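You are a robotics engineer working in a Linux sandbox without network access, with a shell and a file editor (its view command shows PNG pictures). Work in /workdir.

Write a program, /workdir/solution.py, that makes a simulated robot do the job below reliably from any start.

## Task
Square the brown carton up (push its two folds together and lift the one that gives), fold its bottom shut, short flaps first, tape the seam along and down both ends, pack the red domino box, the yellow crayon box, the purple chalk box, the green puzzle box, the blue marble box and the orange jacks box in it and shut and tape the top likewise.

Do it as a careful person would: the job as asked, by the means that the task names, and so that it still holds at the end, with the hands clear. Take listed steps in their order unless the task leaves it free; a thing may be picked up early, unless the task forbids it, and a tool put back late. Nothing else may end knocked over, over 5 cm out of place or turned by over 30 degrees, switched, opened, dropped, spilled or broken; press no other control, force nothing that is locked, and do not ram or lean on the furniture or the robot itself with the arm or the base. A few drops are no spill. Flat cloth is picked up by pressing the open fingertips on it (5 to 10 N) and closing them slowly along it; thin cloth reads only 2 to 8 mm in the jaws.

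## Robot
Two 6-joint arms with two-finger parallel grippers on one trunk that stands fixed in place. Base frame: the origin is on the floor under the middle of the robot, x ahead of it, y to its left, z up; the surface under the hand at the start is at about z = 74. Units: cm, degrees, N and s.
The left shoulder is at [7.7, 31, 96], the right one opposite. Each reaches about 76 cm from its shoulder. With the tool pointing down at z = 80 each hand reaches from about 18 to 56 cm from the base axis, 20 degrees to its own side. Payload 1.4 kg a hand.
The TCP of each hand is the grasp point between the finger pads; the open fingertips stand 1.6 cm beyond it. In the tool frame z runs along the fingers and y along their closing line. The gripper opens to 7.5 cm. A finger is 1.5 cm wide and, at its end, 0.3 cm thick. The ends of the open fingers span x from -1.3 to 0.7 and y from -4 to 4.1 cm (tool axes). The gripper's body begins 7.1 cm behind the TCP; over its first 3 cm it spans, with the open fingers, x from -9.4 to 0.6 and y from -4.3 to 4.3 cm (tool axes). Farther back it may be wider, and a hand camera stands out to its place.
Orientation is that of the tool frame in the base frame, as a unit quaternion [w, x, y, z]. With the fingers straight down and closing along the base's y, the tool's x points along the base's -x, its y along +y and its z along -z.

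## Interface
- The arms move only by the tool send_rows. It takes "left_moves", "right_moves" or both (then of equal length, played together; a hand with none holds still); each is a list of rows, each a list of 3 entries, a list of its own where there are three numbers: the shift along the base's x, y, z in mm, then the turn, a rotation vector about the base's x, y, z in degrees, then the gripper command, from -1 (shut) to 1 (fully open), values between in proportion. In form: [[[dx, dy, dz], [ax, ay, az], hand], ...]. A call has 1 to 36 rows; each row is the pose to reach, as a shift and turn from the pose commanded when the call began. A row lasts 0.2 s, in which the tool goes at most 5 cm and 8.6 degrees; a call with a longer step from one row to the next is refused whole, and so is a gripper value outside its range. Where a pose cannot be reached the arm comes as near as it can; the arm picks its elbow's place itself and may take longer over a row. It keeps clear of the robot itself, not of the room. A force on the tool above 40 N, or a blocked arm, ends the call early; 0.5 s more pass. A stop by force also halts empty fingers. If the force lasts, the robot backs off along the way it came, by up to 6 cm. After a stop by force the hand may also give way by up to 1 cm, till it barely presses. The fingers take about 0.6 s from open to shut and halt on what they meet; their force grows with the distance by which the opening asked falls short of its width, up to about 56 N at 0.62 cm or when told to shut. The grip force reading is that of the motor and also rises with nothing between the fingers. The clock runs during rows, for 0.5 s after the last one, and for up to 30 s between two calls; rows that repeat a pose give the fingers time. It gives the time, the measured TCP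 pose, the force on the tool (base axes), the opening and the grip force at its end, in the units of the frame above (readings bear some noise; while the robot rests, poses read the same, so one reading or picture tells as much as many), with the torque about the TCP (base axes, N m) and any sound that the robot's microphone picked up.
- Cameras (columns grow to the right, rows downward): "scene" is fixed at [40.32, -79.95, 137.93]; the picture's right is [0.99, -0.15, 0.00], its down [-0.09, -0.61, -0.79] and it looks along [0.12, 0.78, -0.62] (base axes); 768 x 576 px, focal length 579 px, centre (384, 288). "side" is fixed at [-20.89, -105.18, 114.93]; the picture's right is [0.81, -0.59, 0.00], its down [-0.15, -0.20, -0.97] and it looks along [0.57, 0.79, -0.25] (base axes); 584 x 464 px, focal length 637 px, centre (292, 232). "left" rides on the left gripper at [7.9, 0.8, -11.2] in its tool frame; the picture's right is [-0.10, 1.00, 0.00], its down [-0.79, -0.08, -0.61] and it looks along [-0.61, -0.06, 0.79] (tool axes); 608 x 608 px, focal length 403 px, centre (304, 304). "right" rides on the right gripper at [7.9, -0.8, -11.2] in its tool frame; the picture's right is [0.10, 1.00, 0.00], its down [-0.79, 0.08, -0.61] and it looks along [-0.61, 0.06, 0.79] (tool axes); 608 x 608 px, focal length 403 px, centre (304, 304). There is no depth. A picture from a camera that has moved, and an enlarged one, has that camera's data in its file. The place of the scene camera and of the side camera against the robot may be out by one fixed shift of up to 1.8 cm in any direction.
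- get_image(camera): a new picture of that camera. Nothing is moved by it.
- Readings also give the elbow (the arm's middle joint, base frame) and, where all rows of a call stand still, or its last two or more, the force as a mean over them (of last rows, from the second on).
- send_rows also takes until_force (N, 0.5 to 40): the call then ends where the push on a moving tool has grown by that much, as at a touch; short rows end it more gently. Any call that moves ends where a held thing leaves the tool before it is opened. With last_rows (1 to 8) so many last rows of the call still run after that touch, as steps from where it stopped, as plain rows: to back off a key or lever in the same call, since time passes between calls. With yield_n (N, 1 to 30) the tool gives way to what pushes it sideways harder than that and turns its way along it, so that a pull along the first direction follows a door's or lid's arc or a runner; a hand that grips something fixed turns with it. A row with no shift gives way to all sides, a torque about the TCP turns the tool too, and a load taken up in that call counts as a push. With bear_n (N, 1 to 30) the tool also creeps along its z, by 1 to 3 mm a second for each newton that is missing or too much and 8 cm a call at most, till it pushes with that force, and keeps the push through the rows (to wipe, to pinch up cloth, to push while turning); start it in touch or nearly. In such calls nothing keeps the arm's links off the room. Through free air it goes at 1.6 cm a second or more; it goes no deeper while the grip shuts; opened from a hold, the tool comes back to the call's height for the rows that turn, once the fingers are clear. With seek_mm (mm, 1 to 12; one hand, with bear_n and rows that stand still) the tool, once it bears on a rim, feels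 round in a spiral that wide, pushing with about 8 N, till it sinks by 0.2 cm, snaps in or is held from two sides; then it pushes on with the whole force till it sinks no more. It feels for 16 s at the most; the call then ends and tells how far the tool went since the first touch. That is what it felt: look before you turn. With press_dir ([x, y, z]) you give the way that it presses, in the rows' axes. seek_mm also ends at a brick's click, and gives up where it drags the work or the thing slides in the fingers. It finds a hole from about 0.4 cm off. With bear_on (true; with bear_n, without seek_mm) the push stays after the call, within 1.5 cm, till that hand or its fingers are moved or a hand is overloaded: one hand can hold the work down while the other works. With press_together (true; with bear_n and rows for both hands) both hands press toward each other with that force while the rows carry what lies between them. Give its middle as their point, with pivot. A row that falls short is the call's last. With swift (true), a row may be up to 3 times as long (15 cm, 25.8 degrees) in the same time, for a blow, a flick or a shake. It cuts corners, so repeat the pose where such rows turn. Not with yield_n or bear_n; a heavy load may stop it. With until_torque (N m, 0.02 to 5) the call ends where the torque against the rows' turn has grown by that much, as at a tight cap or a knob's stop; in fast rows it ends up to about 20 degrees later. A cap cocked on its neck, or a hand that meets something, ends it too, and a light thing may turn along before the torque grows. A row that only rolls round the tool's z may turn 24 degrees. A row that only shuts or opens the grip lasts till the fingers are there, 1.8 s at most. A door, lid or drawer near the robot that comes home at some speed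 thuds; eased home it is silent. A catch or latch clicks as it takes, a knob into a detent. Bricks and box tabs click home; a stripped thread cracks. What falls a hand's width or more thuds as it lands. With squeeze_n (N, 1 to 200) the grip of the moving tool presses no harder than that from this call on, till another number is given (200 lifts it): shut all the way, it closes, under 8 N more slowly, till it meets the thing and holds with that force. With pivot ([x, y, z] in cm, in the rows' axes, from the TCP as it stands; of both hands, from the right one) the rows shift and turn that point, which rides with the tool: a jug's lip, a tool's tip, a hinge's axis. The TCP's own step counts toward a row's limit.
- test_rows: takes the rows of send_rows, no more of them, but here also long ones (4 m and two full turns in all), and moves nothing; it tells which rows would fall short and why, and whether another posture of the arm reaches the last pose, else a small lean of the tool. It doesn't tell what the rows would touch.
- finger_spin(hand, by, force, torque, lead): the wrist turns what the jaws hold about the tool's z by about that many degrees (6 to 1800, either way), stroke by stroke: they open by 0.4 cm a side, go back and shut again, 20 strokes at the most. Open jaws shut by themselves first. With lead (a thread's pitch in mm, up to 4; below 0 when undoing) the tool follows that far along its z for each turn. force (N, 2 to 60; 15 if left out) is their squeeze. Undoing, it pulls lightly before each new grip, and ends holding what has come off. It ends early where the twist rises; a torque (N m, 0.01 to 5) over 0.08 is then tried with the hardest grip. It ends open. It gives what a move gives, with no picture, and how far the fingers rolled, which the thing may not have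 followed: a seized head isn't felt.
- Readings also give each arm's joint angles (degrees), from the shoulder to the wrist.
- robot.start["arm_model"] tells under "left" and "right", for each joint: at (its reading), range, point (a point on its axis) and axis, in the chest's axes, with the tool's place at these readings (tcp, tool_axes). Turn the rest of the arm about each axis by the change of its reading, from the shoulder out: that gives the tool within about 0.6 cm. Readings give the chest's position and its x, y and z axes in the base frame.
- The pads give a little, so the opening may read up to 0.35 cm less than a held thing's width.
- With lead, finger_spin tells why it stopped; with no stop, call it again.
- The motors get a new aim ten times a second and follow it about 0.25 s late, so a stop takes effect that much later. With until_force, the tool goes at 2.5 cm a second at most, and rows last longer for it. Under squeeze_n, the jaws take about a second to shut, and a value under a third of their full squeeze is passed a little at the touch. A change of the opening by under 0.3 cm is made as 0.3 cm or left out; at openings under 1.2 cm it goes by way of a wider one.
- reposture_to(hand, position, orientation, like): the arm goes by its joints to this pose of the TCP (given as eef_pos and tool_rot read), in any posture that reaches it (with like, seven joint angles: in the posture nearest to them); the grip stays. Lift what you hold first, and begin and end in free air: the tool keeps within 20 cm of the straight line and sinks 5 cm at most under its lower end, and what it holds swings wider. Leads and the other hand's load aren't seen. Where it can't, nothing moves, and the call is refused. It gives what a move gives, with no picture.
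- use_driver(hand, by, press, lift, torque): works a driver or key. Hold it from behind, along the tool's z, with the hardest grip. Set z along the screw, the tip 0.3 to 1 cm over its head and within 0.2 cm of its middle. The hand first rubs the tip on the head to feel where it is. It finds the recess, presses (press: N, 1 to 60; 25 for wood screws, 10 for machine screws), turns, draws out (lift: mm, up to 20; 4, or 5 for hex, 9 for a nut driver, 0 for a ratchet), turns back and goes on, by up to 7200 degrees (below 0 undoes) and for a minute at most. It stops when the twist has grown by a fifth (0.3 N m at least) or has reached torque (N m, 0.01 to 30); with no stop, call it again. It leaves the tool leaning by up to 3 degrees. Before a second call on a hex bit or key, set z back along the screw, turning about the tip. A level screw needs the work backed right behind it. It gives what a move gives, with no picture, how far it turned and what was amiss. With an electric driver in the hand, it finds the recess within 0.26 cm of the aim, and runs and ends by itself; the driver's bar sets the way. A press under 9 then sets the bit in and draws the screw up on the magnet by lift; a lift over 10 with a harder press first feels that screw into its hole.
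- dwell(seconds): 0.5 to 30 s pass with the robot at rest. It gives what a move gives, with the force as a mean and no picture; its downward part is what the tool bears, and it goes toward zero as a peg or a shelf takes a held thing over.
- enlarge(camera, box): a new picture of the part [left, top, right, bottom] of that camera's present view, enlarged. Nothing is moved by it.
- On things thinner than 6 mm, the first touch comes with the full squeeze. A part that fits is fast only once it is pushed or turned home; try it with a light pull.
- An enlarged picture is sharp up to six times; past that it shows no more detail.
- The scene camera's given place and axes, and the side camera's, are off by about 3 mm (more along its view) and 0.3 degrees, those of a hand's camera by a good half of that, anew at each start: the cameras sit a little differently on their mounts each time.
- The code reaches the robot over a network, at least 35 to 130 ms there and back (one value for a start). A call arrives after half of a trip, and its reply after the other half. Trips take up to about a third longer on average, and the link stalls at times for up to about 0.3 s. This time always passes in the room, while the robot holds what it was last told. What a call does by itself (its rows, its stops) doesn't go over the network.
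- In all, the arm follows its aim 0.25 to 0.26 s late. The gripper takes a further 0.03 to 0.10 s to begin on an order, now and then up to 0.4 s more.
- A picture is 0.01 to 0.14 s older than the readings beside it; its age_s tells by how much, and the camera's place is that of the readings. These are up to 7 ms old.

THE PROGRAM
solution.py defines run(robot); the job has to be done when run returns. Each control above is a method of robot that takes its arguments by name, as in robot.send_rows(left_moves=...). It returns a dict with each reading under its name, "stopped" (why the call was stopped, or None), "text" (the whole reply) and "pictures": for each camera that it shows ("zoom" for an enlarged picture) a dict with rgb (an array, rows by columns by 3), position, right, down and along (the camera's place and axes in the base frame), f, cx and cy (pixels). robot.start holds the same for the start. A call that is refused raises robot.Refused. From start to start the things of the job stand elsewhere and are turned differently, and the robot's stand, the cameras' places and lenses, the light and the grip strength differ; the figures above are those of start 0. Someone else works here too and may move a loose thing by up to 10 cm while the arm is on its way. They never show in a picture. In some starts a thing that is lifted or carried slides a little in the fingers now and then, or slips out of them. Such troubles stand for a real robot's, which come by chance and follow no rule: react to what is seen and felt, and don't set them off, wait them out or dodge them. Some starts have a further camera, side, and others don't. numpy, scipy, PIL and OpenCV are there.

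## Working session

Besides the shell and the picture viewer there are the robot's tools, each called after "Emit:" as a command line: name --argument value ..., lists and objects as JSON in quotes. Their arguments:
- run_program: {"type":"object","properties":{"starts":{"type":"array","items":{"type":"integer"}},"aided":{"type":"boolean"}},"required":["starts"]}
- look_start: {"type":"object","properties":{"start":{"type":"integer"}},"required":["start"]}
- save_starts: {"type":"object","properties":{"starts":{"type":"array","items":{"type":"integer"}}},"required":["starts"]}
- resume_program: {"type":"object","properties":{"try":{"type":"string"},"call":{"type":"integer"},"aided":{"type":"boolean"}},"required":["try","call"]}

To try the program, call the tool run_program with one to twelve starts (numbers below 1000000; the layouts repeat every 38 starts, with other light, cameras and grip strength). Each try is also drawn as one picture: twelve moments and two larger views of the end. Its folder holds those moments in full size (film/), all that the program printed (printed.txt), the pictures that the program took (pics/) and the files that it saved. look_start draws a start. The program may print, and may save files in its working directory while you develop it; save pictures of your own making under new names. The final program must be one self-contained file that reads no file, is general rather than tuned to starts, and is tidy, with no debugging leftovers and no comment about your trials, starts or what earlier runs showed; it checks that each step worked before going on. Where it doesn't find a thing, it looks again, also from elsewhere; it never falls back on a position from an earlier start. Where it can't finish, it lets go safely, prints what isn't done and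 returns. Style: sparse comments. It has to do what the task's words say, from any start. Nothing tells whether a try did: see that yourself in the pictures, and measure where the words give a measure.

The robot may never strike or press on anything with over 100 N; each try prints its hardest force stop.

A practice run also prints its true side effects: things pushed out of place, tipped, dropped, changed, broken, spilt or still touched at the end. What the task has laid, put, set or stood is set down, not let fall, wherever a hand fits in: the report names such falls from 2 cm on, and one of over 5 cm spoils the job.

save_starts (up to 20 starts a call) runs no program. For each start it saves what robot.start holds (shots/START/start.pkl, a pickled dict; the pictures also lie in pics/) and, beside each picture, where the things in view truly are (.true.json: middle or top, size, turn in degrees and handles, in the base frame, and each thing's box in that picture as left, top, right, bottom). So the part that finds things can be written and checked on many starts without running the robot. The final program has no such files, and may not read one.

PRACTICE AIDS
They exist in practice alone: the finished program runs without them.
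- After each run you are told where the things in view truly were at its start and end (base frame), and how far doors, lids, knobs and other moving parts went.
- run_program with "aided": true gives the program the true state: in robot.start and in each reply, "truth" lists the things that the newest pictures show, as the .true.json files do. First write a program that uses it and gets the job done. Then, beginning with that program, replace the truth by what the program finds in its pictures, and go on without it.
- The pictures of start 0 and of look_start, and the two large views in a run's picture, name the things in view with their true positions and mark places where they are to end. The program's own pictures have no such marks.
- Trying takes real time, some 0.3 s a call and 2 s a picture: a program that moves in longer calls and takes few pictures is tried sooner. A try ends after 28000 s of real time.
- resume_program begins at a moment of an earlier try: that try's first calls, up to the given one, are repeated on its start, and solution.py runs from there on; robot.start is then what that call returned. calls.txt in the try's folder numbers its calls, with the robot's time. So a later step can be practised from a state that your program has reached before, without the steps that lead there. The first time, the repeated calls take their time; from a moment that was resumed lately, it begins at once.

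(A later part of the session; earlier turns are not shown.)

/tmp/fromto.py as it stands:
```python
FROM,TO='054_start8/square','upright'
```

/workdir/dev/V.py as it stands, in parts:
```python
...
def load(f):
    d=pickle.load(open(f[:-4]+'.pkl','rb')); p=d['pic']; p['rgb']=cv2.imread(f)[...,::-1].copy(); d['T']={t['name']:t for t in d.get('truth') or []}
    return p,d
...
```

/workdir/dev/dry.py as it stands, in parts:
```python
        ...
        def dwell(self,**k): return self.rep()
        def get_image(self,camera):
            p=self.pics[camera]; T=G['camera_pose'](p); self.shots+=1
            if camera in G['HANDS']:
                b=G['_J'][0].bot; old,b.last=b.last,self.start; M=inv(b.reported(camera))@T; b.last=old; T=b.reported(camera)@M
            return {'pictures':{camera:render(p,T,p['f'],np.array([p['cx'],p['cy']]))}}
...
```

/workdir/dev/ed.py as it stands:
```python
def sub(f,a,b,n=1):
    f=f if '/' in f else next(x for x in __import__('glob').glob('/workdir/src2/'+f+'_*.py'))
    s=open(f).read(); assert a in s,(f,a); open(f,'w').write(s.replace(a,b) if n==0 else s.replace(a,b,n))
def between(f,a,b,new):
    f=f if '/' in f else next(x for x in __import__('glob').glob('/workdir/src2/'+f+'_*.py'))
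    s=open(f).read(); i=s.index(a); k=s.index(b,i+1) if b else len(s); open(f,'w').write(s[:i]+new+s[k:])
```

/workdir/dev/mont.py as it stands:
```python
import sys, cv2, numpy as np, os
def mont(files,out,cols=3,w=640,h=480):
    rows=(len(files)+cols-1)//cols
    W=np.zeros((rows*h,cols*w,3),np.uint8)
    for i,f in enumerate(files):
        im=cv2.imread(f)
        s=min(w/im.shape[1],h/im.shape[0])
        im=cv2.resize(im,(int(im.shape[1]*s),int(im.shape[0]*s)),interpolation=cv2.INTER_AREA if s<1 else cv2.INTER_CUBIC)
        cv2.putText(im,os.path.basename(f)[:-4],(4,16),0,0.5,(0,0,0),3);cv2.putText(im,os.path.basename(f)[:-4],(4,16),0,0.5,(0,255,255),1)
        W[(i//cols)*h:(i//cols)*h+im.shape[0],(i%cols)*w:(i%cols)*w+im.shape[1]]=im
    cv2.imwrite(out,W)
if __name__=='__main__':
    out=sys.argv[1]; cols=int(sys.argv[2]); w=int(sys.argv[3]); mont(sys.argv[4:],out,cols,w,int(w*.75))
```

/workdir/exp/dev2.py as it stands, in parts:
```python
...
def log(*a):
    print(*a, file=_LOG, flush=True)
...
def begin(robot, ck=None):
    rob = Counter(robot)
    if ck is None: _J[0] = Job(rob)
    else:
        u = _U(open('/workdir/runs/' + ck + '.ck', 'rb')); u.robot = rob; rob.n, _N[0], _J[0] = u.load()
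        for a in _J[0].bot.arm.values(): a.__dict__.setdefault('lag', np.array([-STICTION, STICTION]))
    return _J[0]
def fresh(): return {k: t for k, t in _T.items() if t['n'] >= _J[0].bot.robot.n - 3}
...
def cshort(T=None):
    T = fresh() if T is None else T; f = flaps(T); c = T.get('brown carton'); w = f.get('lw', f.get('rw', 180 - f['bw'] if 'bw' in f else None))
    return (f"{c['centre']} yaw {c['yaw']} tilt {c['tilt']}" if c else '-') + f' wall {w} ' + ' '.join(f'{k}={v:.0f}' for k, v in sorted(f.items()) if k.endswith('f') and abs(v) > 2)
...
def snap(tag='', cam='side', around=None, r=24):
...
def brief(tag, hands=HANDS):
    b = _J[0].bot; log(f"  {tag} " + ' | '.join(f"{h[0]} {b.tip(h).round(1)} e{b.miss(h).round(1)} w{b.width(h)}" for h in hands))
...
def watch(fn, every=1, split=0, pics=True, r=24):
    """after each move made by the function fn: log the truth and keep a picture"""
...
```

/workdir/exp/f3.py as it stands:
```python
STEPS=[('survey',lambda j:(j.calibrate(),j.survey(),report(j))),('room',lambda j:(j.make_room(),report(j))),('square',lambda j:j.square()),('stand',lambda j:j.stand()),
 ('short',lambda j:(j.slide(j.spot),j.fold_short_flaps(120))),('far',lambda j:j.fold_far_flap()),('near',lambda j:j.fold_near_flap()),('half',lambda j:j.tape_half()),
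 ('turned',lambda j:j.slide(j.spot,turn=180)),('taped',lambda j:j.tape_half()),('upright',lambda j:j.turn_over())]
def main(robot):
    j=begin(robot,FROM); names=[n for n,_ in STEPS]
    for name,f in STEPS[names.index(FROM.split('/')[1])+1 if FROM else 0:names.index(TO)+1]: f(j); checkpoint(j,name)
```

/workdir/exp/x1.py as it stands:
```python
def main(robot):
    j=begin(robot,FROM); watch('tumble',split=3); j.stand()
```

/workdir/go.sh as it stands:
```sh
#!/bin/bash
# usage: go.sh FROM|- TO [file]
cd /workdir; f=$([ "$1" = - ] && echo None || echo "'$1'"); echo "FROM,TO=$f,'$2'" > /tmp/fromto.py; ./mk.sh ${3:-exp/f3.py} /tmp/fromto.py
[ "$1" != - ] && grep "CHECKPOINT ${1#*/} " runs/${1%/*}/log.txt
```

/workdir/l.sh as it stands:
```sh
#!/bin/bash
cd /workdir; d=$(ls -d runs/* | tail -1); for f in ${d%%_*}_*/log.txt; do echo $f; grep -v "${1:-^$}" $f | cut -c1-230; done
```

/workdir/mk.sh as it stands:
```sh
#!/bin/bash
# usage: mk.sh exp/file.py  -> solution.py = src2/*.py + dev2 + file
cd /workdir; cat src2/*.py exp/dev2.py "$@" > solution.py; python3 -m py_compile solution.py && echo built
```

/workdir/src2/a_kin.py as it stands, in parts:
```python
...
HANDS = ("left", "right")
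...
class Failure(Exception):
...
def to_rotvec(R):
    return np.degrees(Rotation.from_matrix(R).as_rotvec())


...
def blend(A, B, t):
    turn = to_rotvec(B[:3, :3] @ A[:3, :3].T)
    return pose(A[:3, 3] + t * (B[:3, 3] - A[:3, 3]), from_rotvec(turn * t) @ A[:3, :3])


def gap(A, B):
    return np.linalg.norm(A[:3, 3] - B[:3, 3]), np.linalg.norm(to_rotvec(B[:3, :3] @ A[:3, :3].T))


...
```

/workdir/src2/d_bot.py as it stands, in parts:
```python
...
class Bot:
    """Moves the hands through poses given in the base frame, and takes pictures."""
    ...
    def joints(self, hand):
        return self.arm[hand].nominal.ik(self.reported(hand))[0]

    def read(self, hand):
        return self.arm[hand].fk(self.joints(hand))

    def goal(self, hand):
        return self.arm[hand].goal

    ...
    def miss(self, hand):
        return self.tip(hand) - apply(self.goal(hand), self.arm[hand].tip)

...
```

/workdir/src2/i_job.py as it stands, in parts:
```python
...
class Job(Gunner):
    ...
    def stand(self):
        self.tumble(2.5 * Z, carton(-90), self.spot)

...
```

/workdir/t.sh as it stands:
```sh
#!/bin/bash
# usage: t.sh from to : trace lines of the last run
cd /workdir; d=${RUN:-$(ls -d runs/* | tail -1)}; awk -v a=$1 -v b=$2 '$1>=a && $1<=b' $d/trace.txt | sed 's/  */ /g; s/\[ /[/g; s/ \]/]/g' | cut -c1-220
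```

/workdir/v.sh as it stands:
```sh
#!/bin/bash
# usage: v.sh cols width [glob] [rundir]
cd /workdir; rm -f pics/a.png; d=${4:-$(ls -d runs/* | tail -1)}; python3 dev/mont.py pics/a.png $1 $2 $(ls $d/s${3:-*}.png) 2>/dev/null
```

```bash
cd /workdir; ./t.sh 186 203; python3 - <<'E'
exec(open('/workdir/dev/V.py').read())
f=open('/workdir/runs/056_start8/joints.pk','rb'); L=[]
try:
    while 1: L.append(pickle.load(f))
except EOFError: pass
for n,name,k,d in L:
    if 190<n<198: print(n,{h:(d[h][1].round(),(d[h][0]-d[h][1]).round(1)) for h in d})
E
ls runs/056_start8/film; python3 dev/mont.py pics/a.png 3 420 $(ls runs/056_start8/film/*.png | tail -3) runs/056_start8/s*.png
```

```text
186 tumble:1718>jaws:735 l [43.1 10.6 83.9] e[0.1 0.3 -0.1] r1 w5.56 r [24.5 -24.8 100.8] e[-0.1 0.1 0.4] r1 w0.04
187 approach:1329>travel:789 l [44.4 2.4 85.2] e[0.2 0.1 -0.5] r1 w5.56
188 approach:1329>travel:789 r [44.1 -29.3 86.2] e[0.3 -0.3 -0.1] r1 w0.04
190 stand:1734>tumble:1720 l [44.4 -0.2 83.4] e[0.1 0.3 -0.3] r1 w5.56 r [43.9 -26.2 84.] e[0.1 0.1 -0.3] r1 w0.04
191 tumble:1721>settle:728 l [44. -0.5 83.4] e[-0.2 -0. -0.2] r0 w5.56 r [43.8 -26.3 84.1] e[0. -0.1 -0.1] r1 w0.04
192 tumble:1721>settle:728 l [44.2 -0.4 83.5] e[-0.1 0. -0.2] r0 w5.56
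193 stand:1734>tumble:1722 l [43.7 -1.9 83.9] e[-0.5 -0.2 0.2] r1 w5.56 p[-0. -5. 0.] r [43.8 -24.7 84.5] e[-0. 0.3 0.2] r1 w0.02 p[0. 5. -0.]
194 stand:1734>tumble:1725 l [43.8 -1.7 90.5] e[-0.4 0.2 -0.5] r1 w5.56 p[-0. -5. 0.] r [43.9 -24.5 91.3] e[0.1 0.2 -0.3] r1 w0.02 p[0. 5. -0.]
195 stand:1734>tumble:1726 l [44.3 -3.2 92.] e[-0.6 -1.8 1.2] r5 w5.56 p[0. -6. 0.] r [45.7 -22.2 92.9] e[-0.5 1.9 1.3] r4 w0.04 p[-0. 6. -0.]
196 stand:1734>tumble:1727 l [44.6 -4.2 90.3] e[-0.3 -2.8 5.4] r11 w5.52 p[0. -6. 0.] r [45.9 -21.8 89.4] e[-0.3 2.4 3.6] r7 w0.02 p[-0. 6. -0.]
197 stand:1734>tumble:1728 l [44.8 -0.4 86.9] e[-0.1 -0.9 2.] r5 w5.56 r [45.7 -25.8 86.1] e[-0.5 0.1 0.3] r0 w0.04
198 stand:1734>tumble:1729 l [45.1 2.7 88.2] e[0.2 -0.7 1.] r2 w5.56 r [46.1 -29.3 88.2] e[-0.1 -0.3 0.1] r1 w0.04
199 stand_back:816>travel:789 l [31.3 16. 100.5] e[0.2 0.1 0.2] r1 w5.56
200 stand_back:816>travel:789 r [22.9 -39.5 100.6] e[0.3 0.1 0.2] r1 w0.04
202 glance:986>travel:789 l [32.4 -0.4 105.6] e[-0.1 0.1 0.2] r1 w5.56
191 {'left': (array([ 31.,  35., 140., -69.,  56., -71.]), array([ 0.3,  0.2, -0.6, -0.4, -0.9,  0.7])), 'right': (array([-14.,  48.,  79.,  65.,  47.,  -2.]), array([-0.3, -1.9,  1.6, -1.1, -1. , -0.8]))}
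192 {'left': (array([ 31.,  35., 140., -69.,  56., -71.]), array([ 0.3, -1.3, -0.6,  0.9,  1.1,  0.6])), 'right': (array([-14.,  48.,  79.,  65.,  47.,  -2.]), array([-0.3, -1.9,  1.6, -1.1, -1. , -0.8]))}
193 {'left': (array([ 33.,  35., 139., -69.,  57., -70.]), array([ 1.6,  0.6, -1.8, -0.2, -1.8,  0.5])), 'right': (array([-12.,  47.,  81.,  63.,  45.,   1.]), array([ 1.7, -1.7,  1.7, -0.2, -3.7,  1.5]))}
194 {'left': (array([ 34.,  18., 138., -50.,  58., -70.]), array([ 1.8, -1.2, -2. , -0.8, -2.3,  0.6])), 'right': (array([-12.,  41.,  75.,  74.,  45.,   2.]), array([ 1.8, -1.6, -0.9,  2.9, -3.7,  1.4]))}
195 {'left': (array([ 23.,  50.,  62.,  53.,  21., -44.]), array([-0.4,  2.2, -2.8,  3.4, -1.6, -1.6])), 'right': (array([-9., 46., 65., 79., 42.,  4.]), array([ 0.4,  1.5, -1. ,  0.6, -1.2,  0.4]))}
196 {'left': (array([ 23.,  53.,  64.,  46.,  14., -45.]), array([-0.3,  3. ,  2.4, -1. ,  4.7, -0.4])), 'right': (array([-9., 48., 72., 71., 39.,  4.]), array([ 0.5,  3.1,  1. , -2.6,  1.7, -0.1]))}
197 {'left': (array([ 19.,  54.,  67.,  51.,  18., -50.]), array([-0.3,  1.9,  0. ,  2.1,  3. , -0.9])), 'right': (array([-12.,  51.,  69.,  72.,  46.,  -1.]), array([-0.4,  1.1, -0.9, -0.4,  1.3, -0.6]))}
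00_296s.png
01_296s.png
02_313s.png
03_313s.png
04_313s.png
05_313s.png
06_331s.png
07_331s.png
08_331s.png
09_331s.png
10_346s.png
11_346s.png
```

View /workdir/pics/a.png

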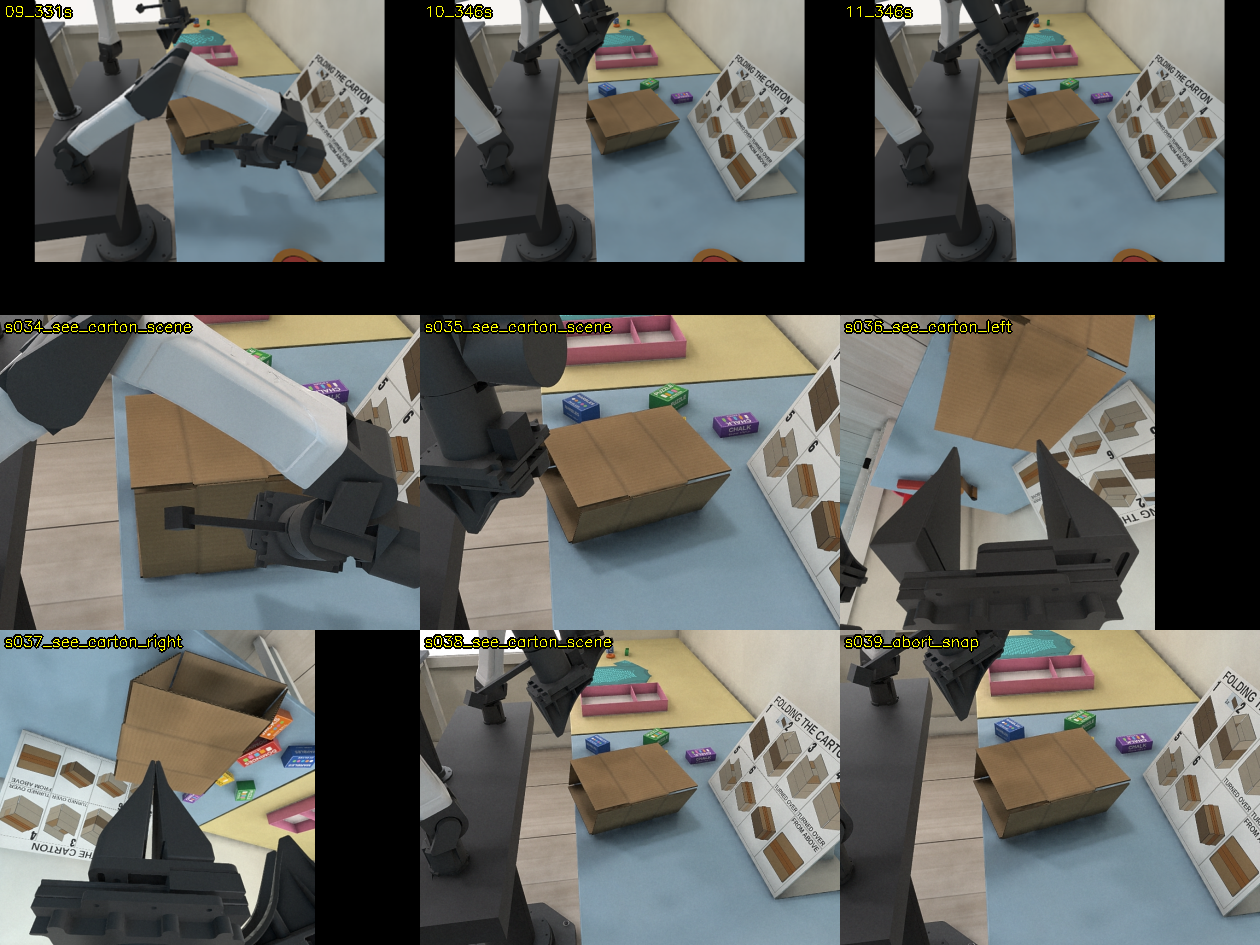

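```bash
cd /workdir; python3 - <<'E'
exec(open('dev/ed.py').read())
between('exp/dev2.py','def watch','import sys','''def watch(fn, every=1, split=0, r=24):
    """after each move made by the function fn: log the truth and keep a picture"""
    old = Bot.move; k = [0]
    def move(self, *a, **o):
        hands = [h for h in HANDS if h in o]; line = sys._getframe(1).f_lineno
        if sys._getframe(1).f_code.co_name != fn: return old(self, *a, **o)
        parts = [o]
        if split and all(isinstance(o[h], list) for h in hands): parts = [{**o, **{h: o[h][i] for h in hands}} for i in range(len(o[hands[0]]))]
        elif split and not any(isinstance(o[h], list) for h in hands) and any(np.any(self.arm[h].push) for h in hands):
            n = max(1, int(max(gap(self.goal(h), o[h])[0] for h in hands) / split)); parts = [{**o, **{h: blend(self.goal(h), o[h], (i + 1) / n) for h in hands}} for i in range(n)]
        for p in parts:
            old(self, *a, **p)
            if not DRY and any(np.any(self.arm[h].push) for h in HANDS):
                k[0] += 1
                if k[0] % every == 0: snap(f'{fn}{line}', r=r); brief('    ')
    Bot.move = move
''')
E
./go.sh 054_start8/square x exp/x1.py
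```

```text
built
CHECKPOINT square call 185 t 296.1 real 74
```

Emit:
resume_program --try "054_start8" --call 185 --aided true

```text
start 8: the program ran to its end; ended at 350 s after 39 calls; force stops 0; side effects: none; picture: runs/057_start8/film.png
truly, at the start (base frame, cm): brown carton middle [43.2, -19.4, 74.2], turned -92.0 degrees; red domino box middle [41.5, 15.8, 75.7], turned -13.0 degrees; brown carton inside top [39.2, -19.3, 81.8], turned -92.0 degrees; yellow crayon box middle [42.1, 4.5, 75.1], turned 111.0 degrees; purple chalk box middle [69.0, 16.5, 75.3], turned -173.0 degrees; green puzzle box middle [57.2, 28.9, 75.8], turned 40.0 degrees; blue marble box middle [37.2, 27.4, 75.8], turned -57.0 degrees; orange jacks box middle [59.5, 2.6, 75.5], turned -144.0 degrees; brown carton left bottom flap middle [35.3, -15.7, 74.8], turned to 0.0 degrees (shut 90.0, open 0.0); brown carton front bottom flap middle [34.8, -19.1, 74.2], turned to 0.0 degrees (shut 90.0, open 0.0); brown carton left wall middle [43.3, -15.9, 74.8], turned to 2.0 degrees (shut 90.0, open 0.0); brown carton back bottom flap middle [34.3, -34.1, 75.1], turned to 0.0 degrees (shut 90.0, open 0.0); brown carton back wall middle [42.7, -34.4, 75.1], turned to 178.0 degrees (shut 90.0, open 0.0); brown carton left top flap middle [51.3, -16.2, 74.8], turned to 0.0 degrees (shut 90.0, open 0.0); brown carton front top flap middle [51.6, -19.7, 74.2], turned to 0.0 degrees (shut 90.0, open 0.0); brown carton right bottom flap middle [34.6, -37.7, 74.4], turned to -0.0 degrees (shut 90.0, open 0.0)
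truly, at the end (base frame, cm): brown carton middle [42.6, -9.3, 74.2], turned -87.0 degrees; red domino box middle [41.5, 15.8, 75.7], turned -13.0 degrees; brown carton inside top [38.6, -9.5, 81.8], turned -87.0 degrees; yellow crayon box middle [54.9, 13.2, 75.1], turned -89.0 degrees; purple chalk box middle [69.0, 16.5, 75.3], turned -173.0 degrees; green puzzle box middle [57.2, 28.9, 75.8], turned 40.0 degrees; blue marble box middle [37.2, 27.4, 75.8], turned -57.0 degrees; orange jacks box middle [35.6, 8.1, 75.5], turned 160.0 degrees; brown carton back bottom flap middle [34.7, -17.6, 87.3], turned to 0.1 degrees (shut 90.0, open 0.0); brown carton back wall middle [43.0, -17.2, 87.3], turned to 121.7 degrees (shut 90.0, open 0.0); brown carton left bottom flap middle [34.2, -2.6, 80.8], turned to 0.3 degrees (shut 90.0, open 0.0); brown carton right bottom flap middle [35.5, -24.8, 80.6], turned to -0.0 degrees (shut 90.0, open 0.0); brown carton left wall middle [42.2, -2.1, 80.9], turned to 58.3 degrees (shut 90.0, open 0.0); brown carton right wall middle [43.4, -24.4, 80.7], turned to 58.3 degrees (shut 90.0, open 0.0); brown carton back top flap middle [51.4, -16.7, 87.3], turned to 0.1 degrees (shut 90.0, open 0.0); brown carton left top flap middle [50.2, -1.6, 80.9], turned to -0.0 degrees (shut 90.0, open 0.0)
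truly, parts that move: brown carton left bottom flap turns from 90 (shut) to 0 (open) degrees: 0 at the start, 0 to 0.3 on the way, 0.3 at the end; brown carton front bottom flap turns from 90 (shut) to 0 (open) degrees: 0 at the start, 0 to 0.8 on the way, 0.8 at the end; brown carton left wall turns from 90 (shut) to 0 (open) degrees: 2 at the start, 2 to 91.3 on the way, 58.3 at the end; brown carton back bottom flap turns from 90 (shut) to 0 (open) degrees: 0 at the start, 0 to 0.1 on the way, 0.1 at the end; brown carton back wall turns from 90 (shut) to 0 (open) degrees: 178 at the start, 88.7 to 178 on the way, 121.7 at the end; brown carton left top flap turns from 90 (shut) to 0 (open) degrees: 0 at the start, 0 to 0 on the way, -0 at the end; brown carton front top flap turns from 90 (shut) to 0 (open) degrees: 0 at the start, 0 to 0.9 on the way, 0.9 at the end; brown carton right bottom flap turns from 90 (shut) to 0 (open) degrees: -0 at the start, -0 to -0 on the way, -0 at the end
```

```bash
cd /workdir; ./l.sh; ./v.sh 4 320 "*tumble*snap"
```

```text
runs/057_start8/log.txt
  see tumble:1719>approach:1331 (43.2,-13.6,-90)->(43.2,-13.2,-90) r0 w91 n70 sh0.73 sc0.34 v1 | [43.3, -13.9, 74.2] yaw -90.0 tilt 0 wall 91.3 
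  TRUE tumble1722 [43.4, -13.3, 74.2] yaw -91.0 tilt 0 wall 89.8 
       l [43.9 -1.9 83.9] e[-0.4 -0.2  0.2] w5.56 | r [ 43.5 -24.7  84.5] e[-0.3  0.3  0.3] w0.02
  TRUE tumble1725 [43.3, -13.3, 77.3] yaw -91.0 tilt 1 wall 89.5 
       l [44.  -1.8 87.1] e[-0.2 -0.  -0.3] w5.56 | r [ 43.6 -24.6  87.8] e[-0.2  0.3 -0.1] w0.02
  TRUE tumble1725 [43.2, -13.2, 80.9] yaw -90.0 tilt 2 wall 88.2 
       l [43.9 -1.7 90.5] e[-0.3  0.2 -0.5] w5.56 | r [ 43.7 -24.5  91.4] e[-0.1  0.2 -0.2] w0.02
  TRUE tumble1726 [42.9, -11.3, 77.4] yaw -87.0 tilt 17 wall 67.7 
       l [43.3 -3.7 92.5] e[-1.1 -1.9  1.6] w5.56 | r [ 43.7 -23.2  92.4] e[-0.5  1.5  0.8] w0.04
  TRUE tumble1726 [42.8, -10.1, 74.2] yaw -87.0 tilt 0 wall 77.6 
       l [43.4 -3.8 92.7] e[-1.1 -2.   2. ] w5.56 | r [ 43.9 -22.7  92.7] e[-0.6  1.8  1.1] w0.04
  TRUE tumble1726 [42.8, -10.1, 74.2] yaw -87.0 tilt 0 wall 77.6 
       l [43.6 -3.6 92.4] e[-1.  -2.   1.8] w5.56 | r [ 44.5 -22.6  92.8] e[-0.5  1.8  1.1] w0.04
  TRUE tumble1726 [42.8, -10.1, 74.2] yaw -87.0 tilt 0 wall 77.6 
       l [43.9 -3.5 92.1] e[-0.7 -1.9  1.5] w5.56 | r [ 44.9 -22.6  92.8] e[-0.5  1.8  1.2] w0.04
  TRUE tumble1726 [42.8, -10.1, 74.2] yaw -87.0 tilt 0 wall 77.6 
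       l [44.1 -3.2 92. ] e[-0.7 -1.7  1.4] w5.56 | r [ 45.3 -22.4  92.9] e[-0.5  1.9  1.3] w0.04
  TRUE tumble1726 [42.8, -10.1, 74.2] yaw -87.0 tilt 0 wall 77.6 
       l [44.3 -3.1 92. ] e[-0.5 -1.8  1.2] w5.56 | r [ 45.6 -22.1  92.8] e[-0.6  2.   1.2] w0.04
  TRUE tumble1727 [42.8, -10.1, 74.2] yaw -87.0 tilt 1 wall 71.8 
       l [44.5 -4.1 90.4] e[-0.3 -2.8  5.5] w5.52 | r [ 45.9 -21.7  89.4] e[-0.3  2.5  3.7] w0.02
  !! FAIL tumble:1730>see_carton:1042 the carton is not to be seen as it should be
ABORT Failure('the carton is not to be seen as it should be') [('main', 2015), ('stand', 1734), ('tumble', 1730), ('_seen', 1971), ('see_carton', 1042), ('expect', 40)]
  TRUE abort [42.6, -9.3, 74.2] yaw -87.0 tilt 0 wall 58.3 
```

View /workdir/pics/a.png

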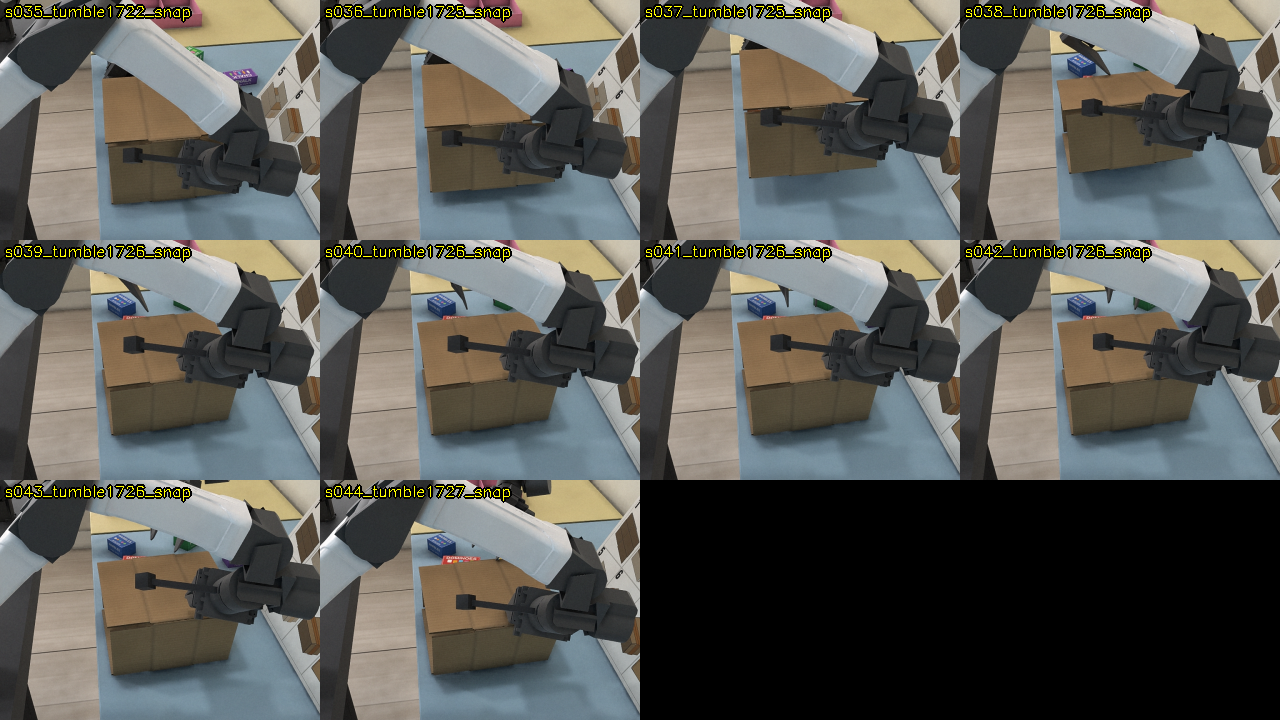

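```bash
cd /workdir; cat > exp/x1.py <<'E'
def main(robot):
    j=begin(robot,FROM); old=Bot.move
    def tl(tag):
        j.bot.robot.get_image(camera='scene'); b=j.bot; T=fresh()
        log(tag,b.last['clock'],cshort(),*[f"{h[0]} e{b.miss(h).round(1)} r{to_rotvec(b.read(h)[:3,:3]@b.goal(h)[:3,:3].T).round(0)} F{np.round(b.last[h+'_contact_force'])}" for h in HANDS])
    def move(self,*a,**o):
        if isinstance(o.get('left'),list):
            for k in range(3): self.robot.dwell(seconds=2); tl('hold')
            g={h:self.goal(h) for h in HANDS}
            for t in (.2,.4,.6,.8,1):
                old(self,**{h:blend(g[h],o[h][0],t) for h in HANDS}); tl(f'rot{t}')
            for i in (1,2): old(self,**{h:o[h][i] for h in HANDS},step=1,turn=3.5); tl(f'step{i}')
            raise Failure('end')
        old(self,*a,**o)
    Bot.move=move; j.stand()
E
./go.sh 054_start8/square x exp/x1.py
```

```text
built
CHECKPOINT square call 185 t 296.1 real 74
```

Emit:
resume_program --try "054_start8" --call 185 --aided true

```text
start 8: the program ran to its end; ended at 331 s after 29 calls; force stops 0; side effects: none; picture: runs/058_start8/film.png
truly, at the start (base frame, cm): brown carton middle [43.2, -19.4, 74.2], turned -92.0 degrees; red domino box middle [41.5, 15.8, 75.7], turned -13.0 degrees; brown carton inside top [39.2, -19.3, 81.8], turned -92.0 degrees; yellow crayon box middle [42.1, 4.5, 75.1], turned 111.0 degrees; purple chalk box middle [69.0, 16.5, 75.3], turned -173.0 degrees; green puzzle box middle [57.2, 28.9, 75.8], turned 40.0 degrees; blue marble box middle [37.2, 27.4, 75.8], turned -57.0 degrees; orange jacks box middle [59.5, 2.6, 75.5], turned -144.0 degrees; brown carton left bottom flap middle [35.3, -15.7, 74.8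], turned to 0.0 degrees (shut 90.0, open 0.0); brown carton front bottom flap middle [34.8, -19.1, 74.2], turned to 0.0 degrees (shut 90.0, open 0.0); brown carton left wall middle [43.3, -15.9, 74.8], turned to 2.0 degrees (shut 90.0, open 0.0); brown carton back bottom flap middle [34.3, -34.1, 75.1], turned to 0.0 degrees (shut 90.0, open 0.0); brown carton back wall middle [42.7, -34.4, 75.1], turned to 178.0 degrees (shut 90.0, open 0.0); brown carton left top flap middle [51.3, -16.2, 74.8], turned to 0.0 degrees (shut 90.0, open 0.0); brown carton front top flap middle [51.6, -19.7, 74.2], turned to 0.0 degrees (shut 90.0, open 0.0); brown carton right bottom flap middle [34.6, -37.7, 74.4], turned to -0.0 degrees (shut 90.0, open 0.0)
truly, at the end (base frame, cm): brown carton middle [41.4, -10.0, 74.2], turned -81.0 degrees; red domino box middle [41.5, 15.8, 75.7], turned -13.0 degrees; brown carton inside top [37.5, -10.6, 81.8], turned -81.0 degrees; yellow crayon box middle [54.9, 13.2, 75.1], turned -89.0 degrees; purple chalk box middle [69.0, 16.5, 75.3], turned -173.0 degrees; green puzzle box middle [57.2, 28.9, 75.8], turned 40.0 degrees; blue marble box middle [37.2, 27.4, 75.8], turned -57.0 degrees; orange jacks box middle [35.6, 8.1, 75.5], turned 160.0 degrees; brown carton back wall middle [42.0, -13.3, 89.2], turned to 103.2 degrees (shut 90.0, open 0.0); brown carton left wall middle [39.9, -0.6, 81.7], turned to 76.8 degrees (shut 90.0, open 0.0); brown carton right wall middle [43.5, -22.7, 81.6], turned to 76.8 degrees (shut 90.0, open 0.0); brown carton back top flap middle [50.3, -12.0, 89.1], turned to 0.1 degrees (shut 90.0, open 0.0); brown carton left top flap middle [47.8, 0.7, 81.7], turned to -0.0 degrees (shut 90.0, open 0.0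); brown carton right top flap middle [51.4, -21.4, 81.6], turned to -0.0 degrees (shut 90.0, open 0.0); brown carton right bottom flap middle [35.7, -24.0, 81.6], turned to -0.0 degrees (shut 90.0, open 0.0); brown carton back bottom flap middle [33.7, -14.7, 89.1], turned to 0.1 degrees (shut 90.0, open 0.0)
truly, parts that move: brown carton left bottom flap turns from 90 (shut) to 0 (open) degrees: 0 at the start, 0 to 0.3 on the way, 0.3 at the end; brown carton front bottom flap turns from 90 (shut) to 0 (open) degrees: 0 at the start, 0 to 0.6 on the way, 0.6 at the end; brown carton left wall turns from 90 (shut) to 0 (open) degrees: 2 at the start, 2 to 91.3 on the way, 76.8 at the end; brown carton back bottom flap turns from 90 (shut) to 0 (open) degrees: 0 at the start, 0 to 0.1 on the way, 0.1 at the end; brown carton back wall turns from 90 (shut) to 0 (open) degrees: 178 at the start, 88.7 to 178 on the way, 103.2 at the end; brown carton left top flap turns from 90 (shut) to 0 (open) degrees: 0 at the start, 0 to 0 on the way, -0 at the end; brown carton front top flap turns from 90 (shut) to 0 (open) degrees: 0 at the start, 0 to 0.2 on the way, 0.2 at the end; brown carton right bottom flap turns from 90 (shut) to 0 (open) degrees: -0 at the start, -0 to -0 on the way, -0 at the end
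```

```bash
cd /workdir; ./l.sh | sed 's/  */ /g'
```

```text
runs/058_start8/log.txt
 see tumble:1719>approach:1331 (43.2,-13.6,-90)->(43.2,-13.2,-90) r0 w91 n71 sh0.73 sc0.33 v1 | [43.3, -13.9, 74.2] yaw -90.0 tilt 0 wall 91.3 
hold 314.1 [42.1, -11.2, 78.3] yaw -84.0 tilt 19 wall 61.5 l e[-0.2 0.2 -0.7] r[0. 1. 0.] F[ 0. 6. -4.] r e[ 0. 0.3 -0.1] r[ 1. -1. -1.] F[-1. -7. -3.]
hold 314.1 [42.1, -11.1, 78.4] yaw -84.0 tilt 19 wall 60.6 l e[-0.2 0.2 -0.7] r[0. 1. 0.] F[ 0. 6. -4.] r e[ 0. 0.3 -0.1] r[ 1. -1. -1.] F[-1. -7. -3.]
hold 314.1 [42.1, -10.9, 78.5] yaw -84.0 tilt 19 wall 59.9 l e[-0.2 0.2 -0.7] r[0. 1. 0.] F[ 0. 6. -4.] r e[ 0. 0.3 -0.1] r[ 1. -1. -1.] F[-1. -7. -3.]
rot0.2 323.1 [41.5, -10.7, 78.1] yaw -81.0 tilt 21 wall 56.7 l e[-1.4 -1.1 -0.5] r[-0. 1. -3.] F[-2. 2. -4.] r e[-0.3 1.2 0.4] r[ 2. 1. -0.] F[-0. -2. -1.]
rot0.4 324.1 [41.5, -10.4, 78.0] yaw -82.0 tilt 20 wall 56.3 l e[-1.5 -1.5 0.6] r[-1. -0. -4.] F[-1. 0. -3.] r e[-0.3 1.3 0.5] r[ 3. 1. -0.] F[-3. -0. -0.]
rot0.6 325.0 [41.5, -10.4, 78.0] yaw -81.0 tilt 20 wall 56.3 l e[-1.4 -1.6 0.7] r[-2. -1. -4.] F[-2. 1. -3.] r e[-0.4 1.3 0.6] r[ 3. 1. -0.] F[-6. 0. -1.]
rot0.8 326.0 [41.5, -10.5, 78.1] yaw -81.0 tilt 21 wall 56.4 l e[-1.4 -1.7 0.8] r[-2. -1. -4.] F[-1. 0. -4.] r e[-0.4 1.3 0.7] r[ 3. 0. -0.] F[-7. 2. -2.]
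rot1 326.9 [41.5, -10.7, 77.6] yaw -81.0 tilt 18 wall 62.2 l e[-1.2 -1.8 1.2] r[-3. -2. -4.] F[-1. 1. -2.] r e[-0.4 1.4 0.8] r[ 3. 0. -0.] F[-8. 0. -1.]
step1 328.7 [41.4, -10.0, 74.2] yaw -81.0 tilt 0 wall 76.8 l e[-1.1 -2. 1.8] r[-4. -3. -4.] F[-6. 2. 0.] r e[-0.4 1.8 1.3] r[ 4. 1. -0.] F[-8. 2. -0.]
step2 330.6 [41.4, -10.0, 74.2] yaw -81.0 tilt 0 wall 76.8 l e[-1. -2. 1.5] r[-3. -2. -4.] F[-6. 2. -0.] r e[-0.5 1.9 1.2] r[ 4. 1. -1.] F[-7. 2. -1.]
 !! FAIL stand:1734>tumble:1726 end
ABORT Failure('end') [('main', 2028), ('stand', 1734), ('tumble', 1726), ('move', 2026)]
 TRUE abort [41.4, -10.0, 74.2] yaw -81.0 tilt 0 wall 76.8 
```

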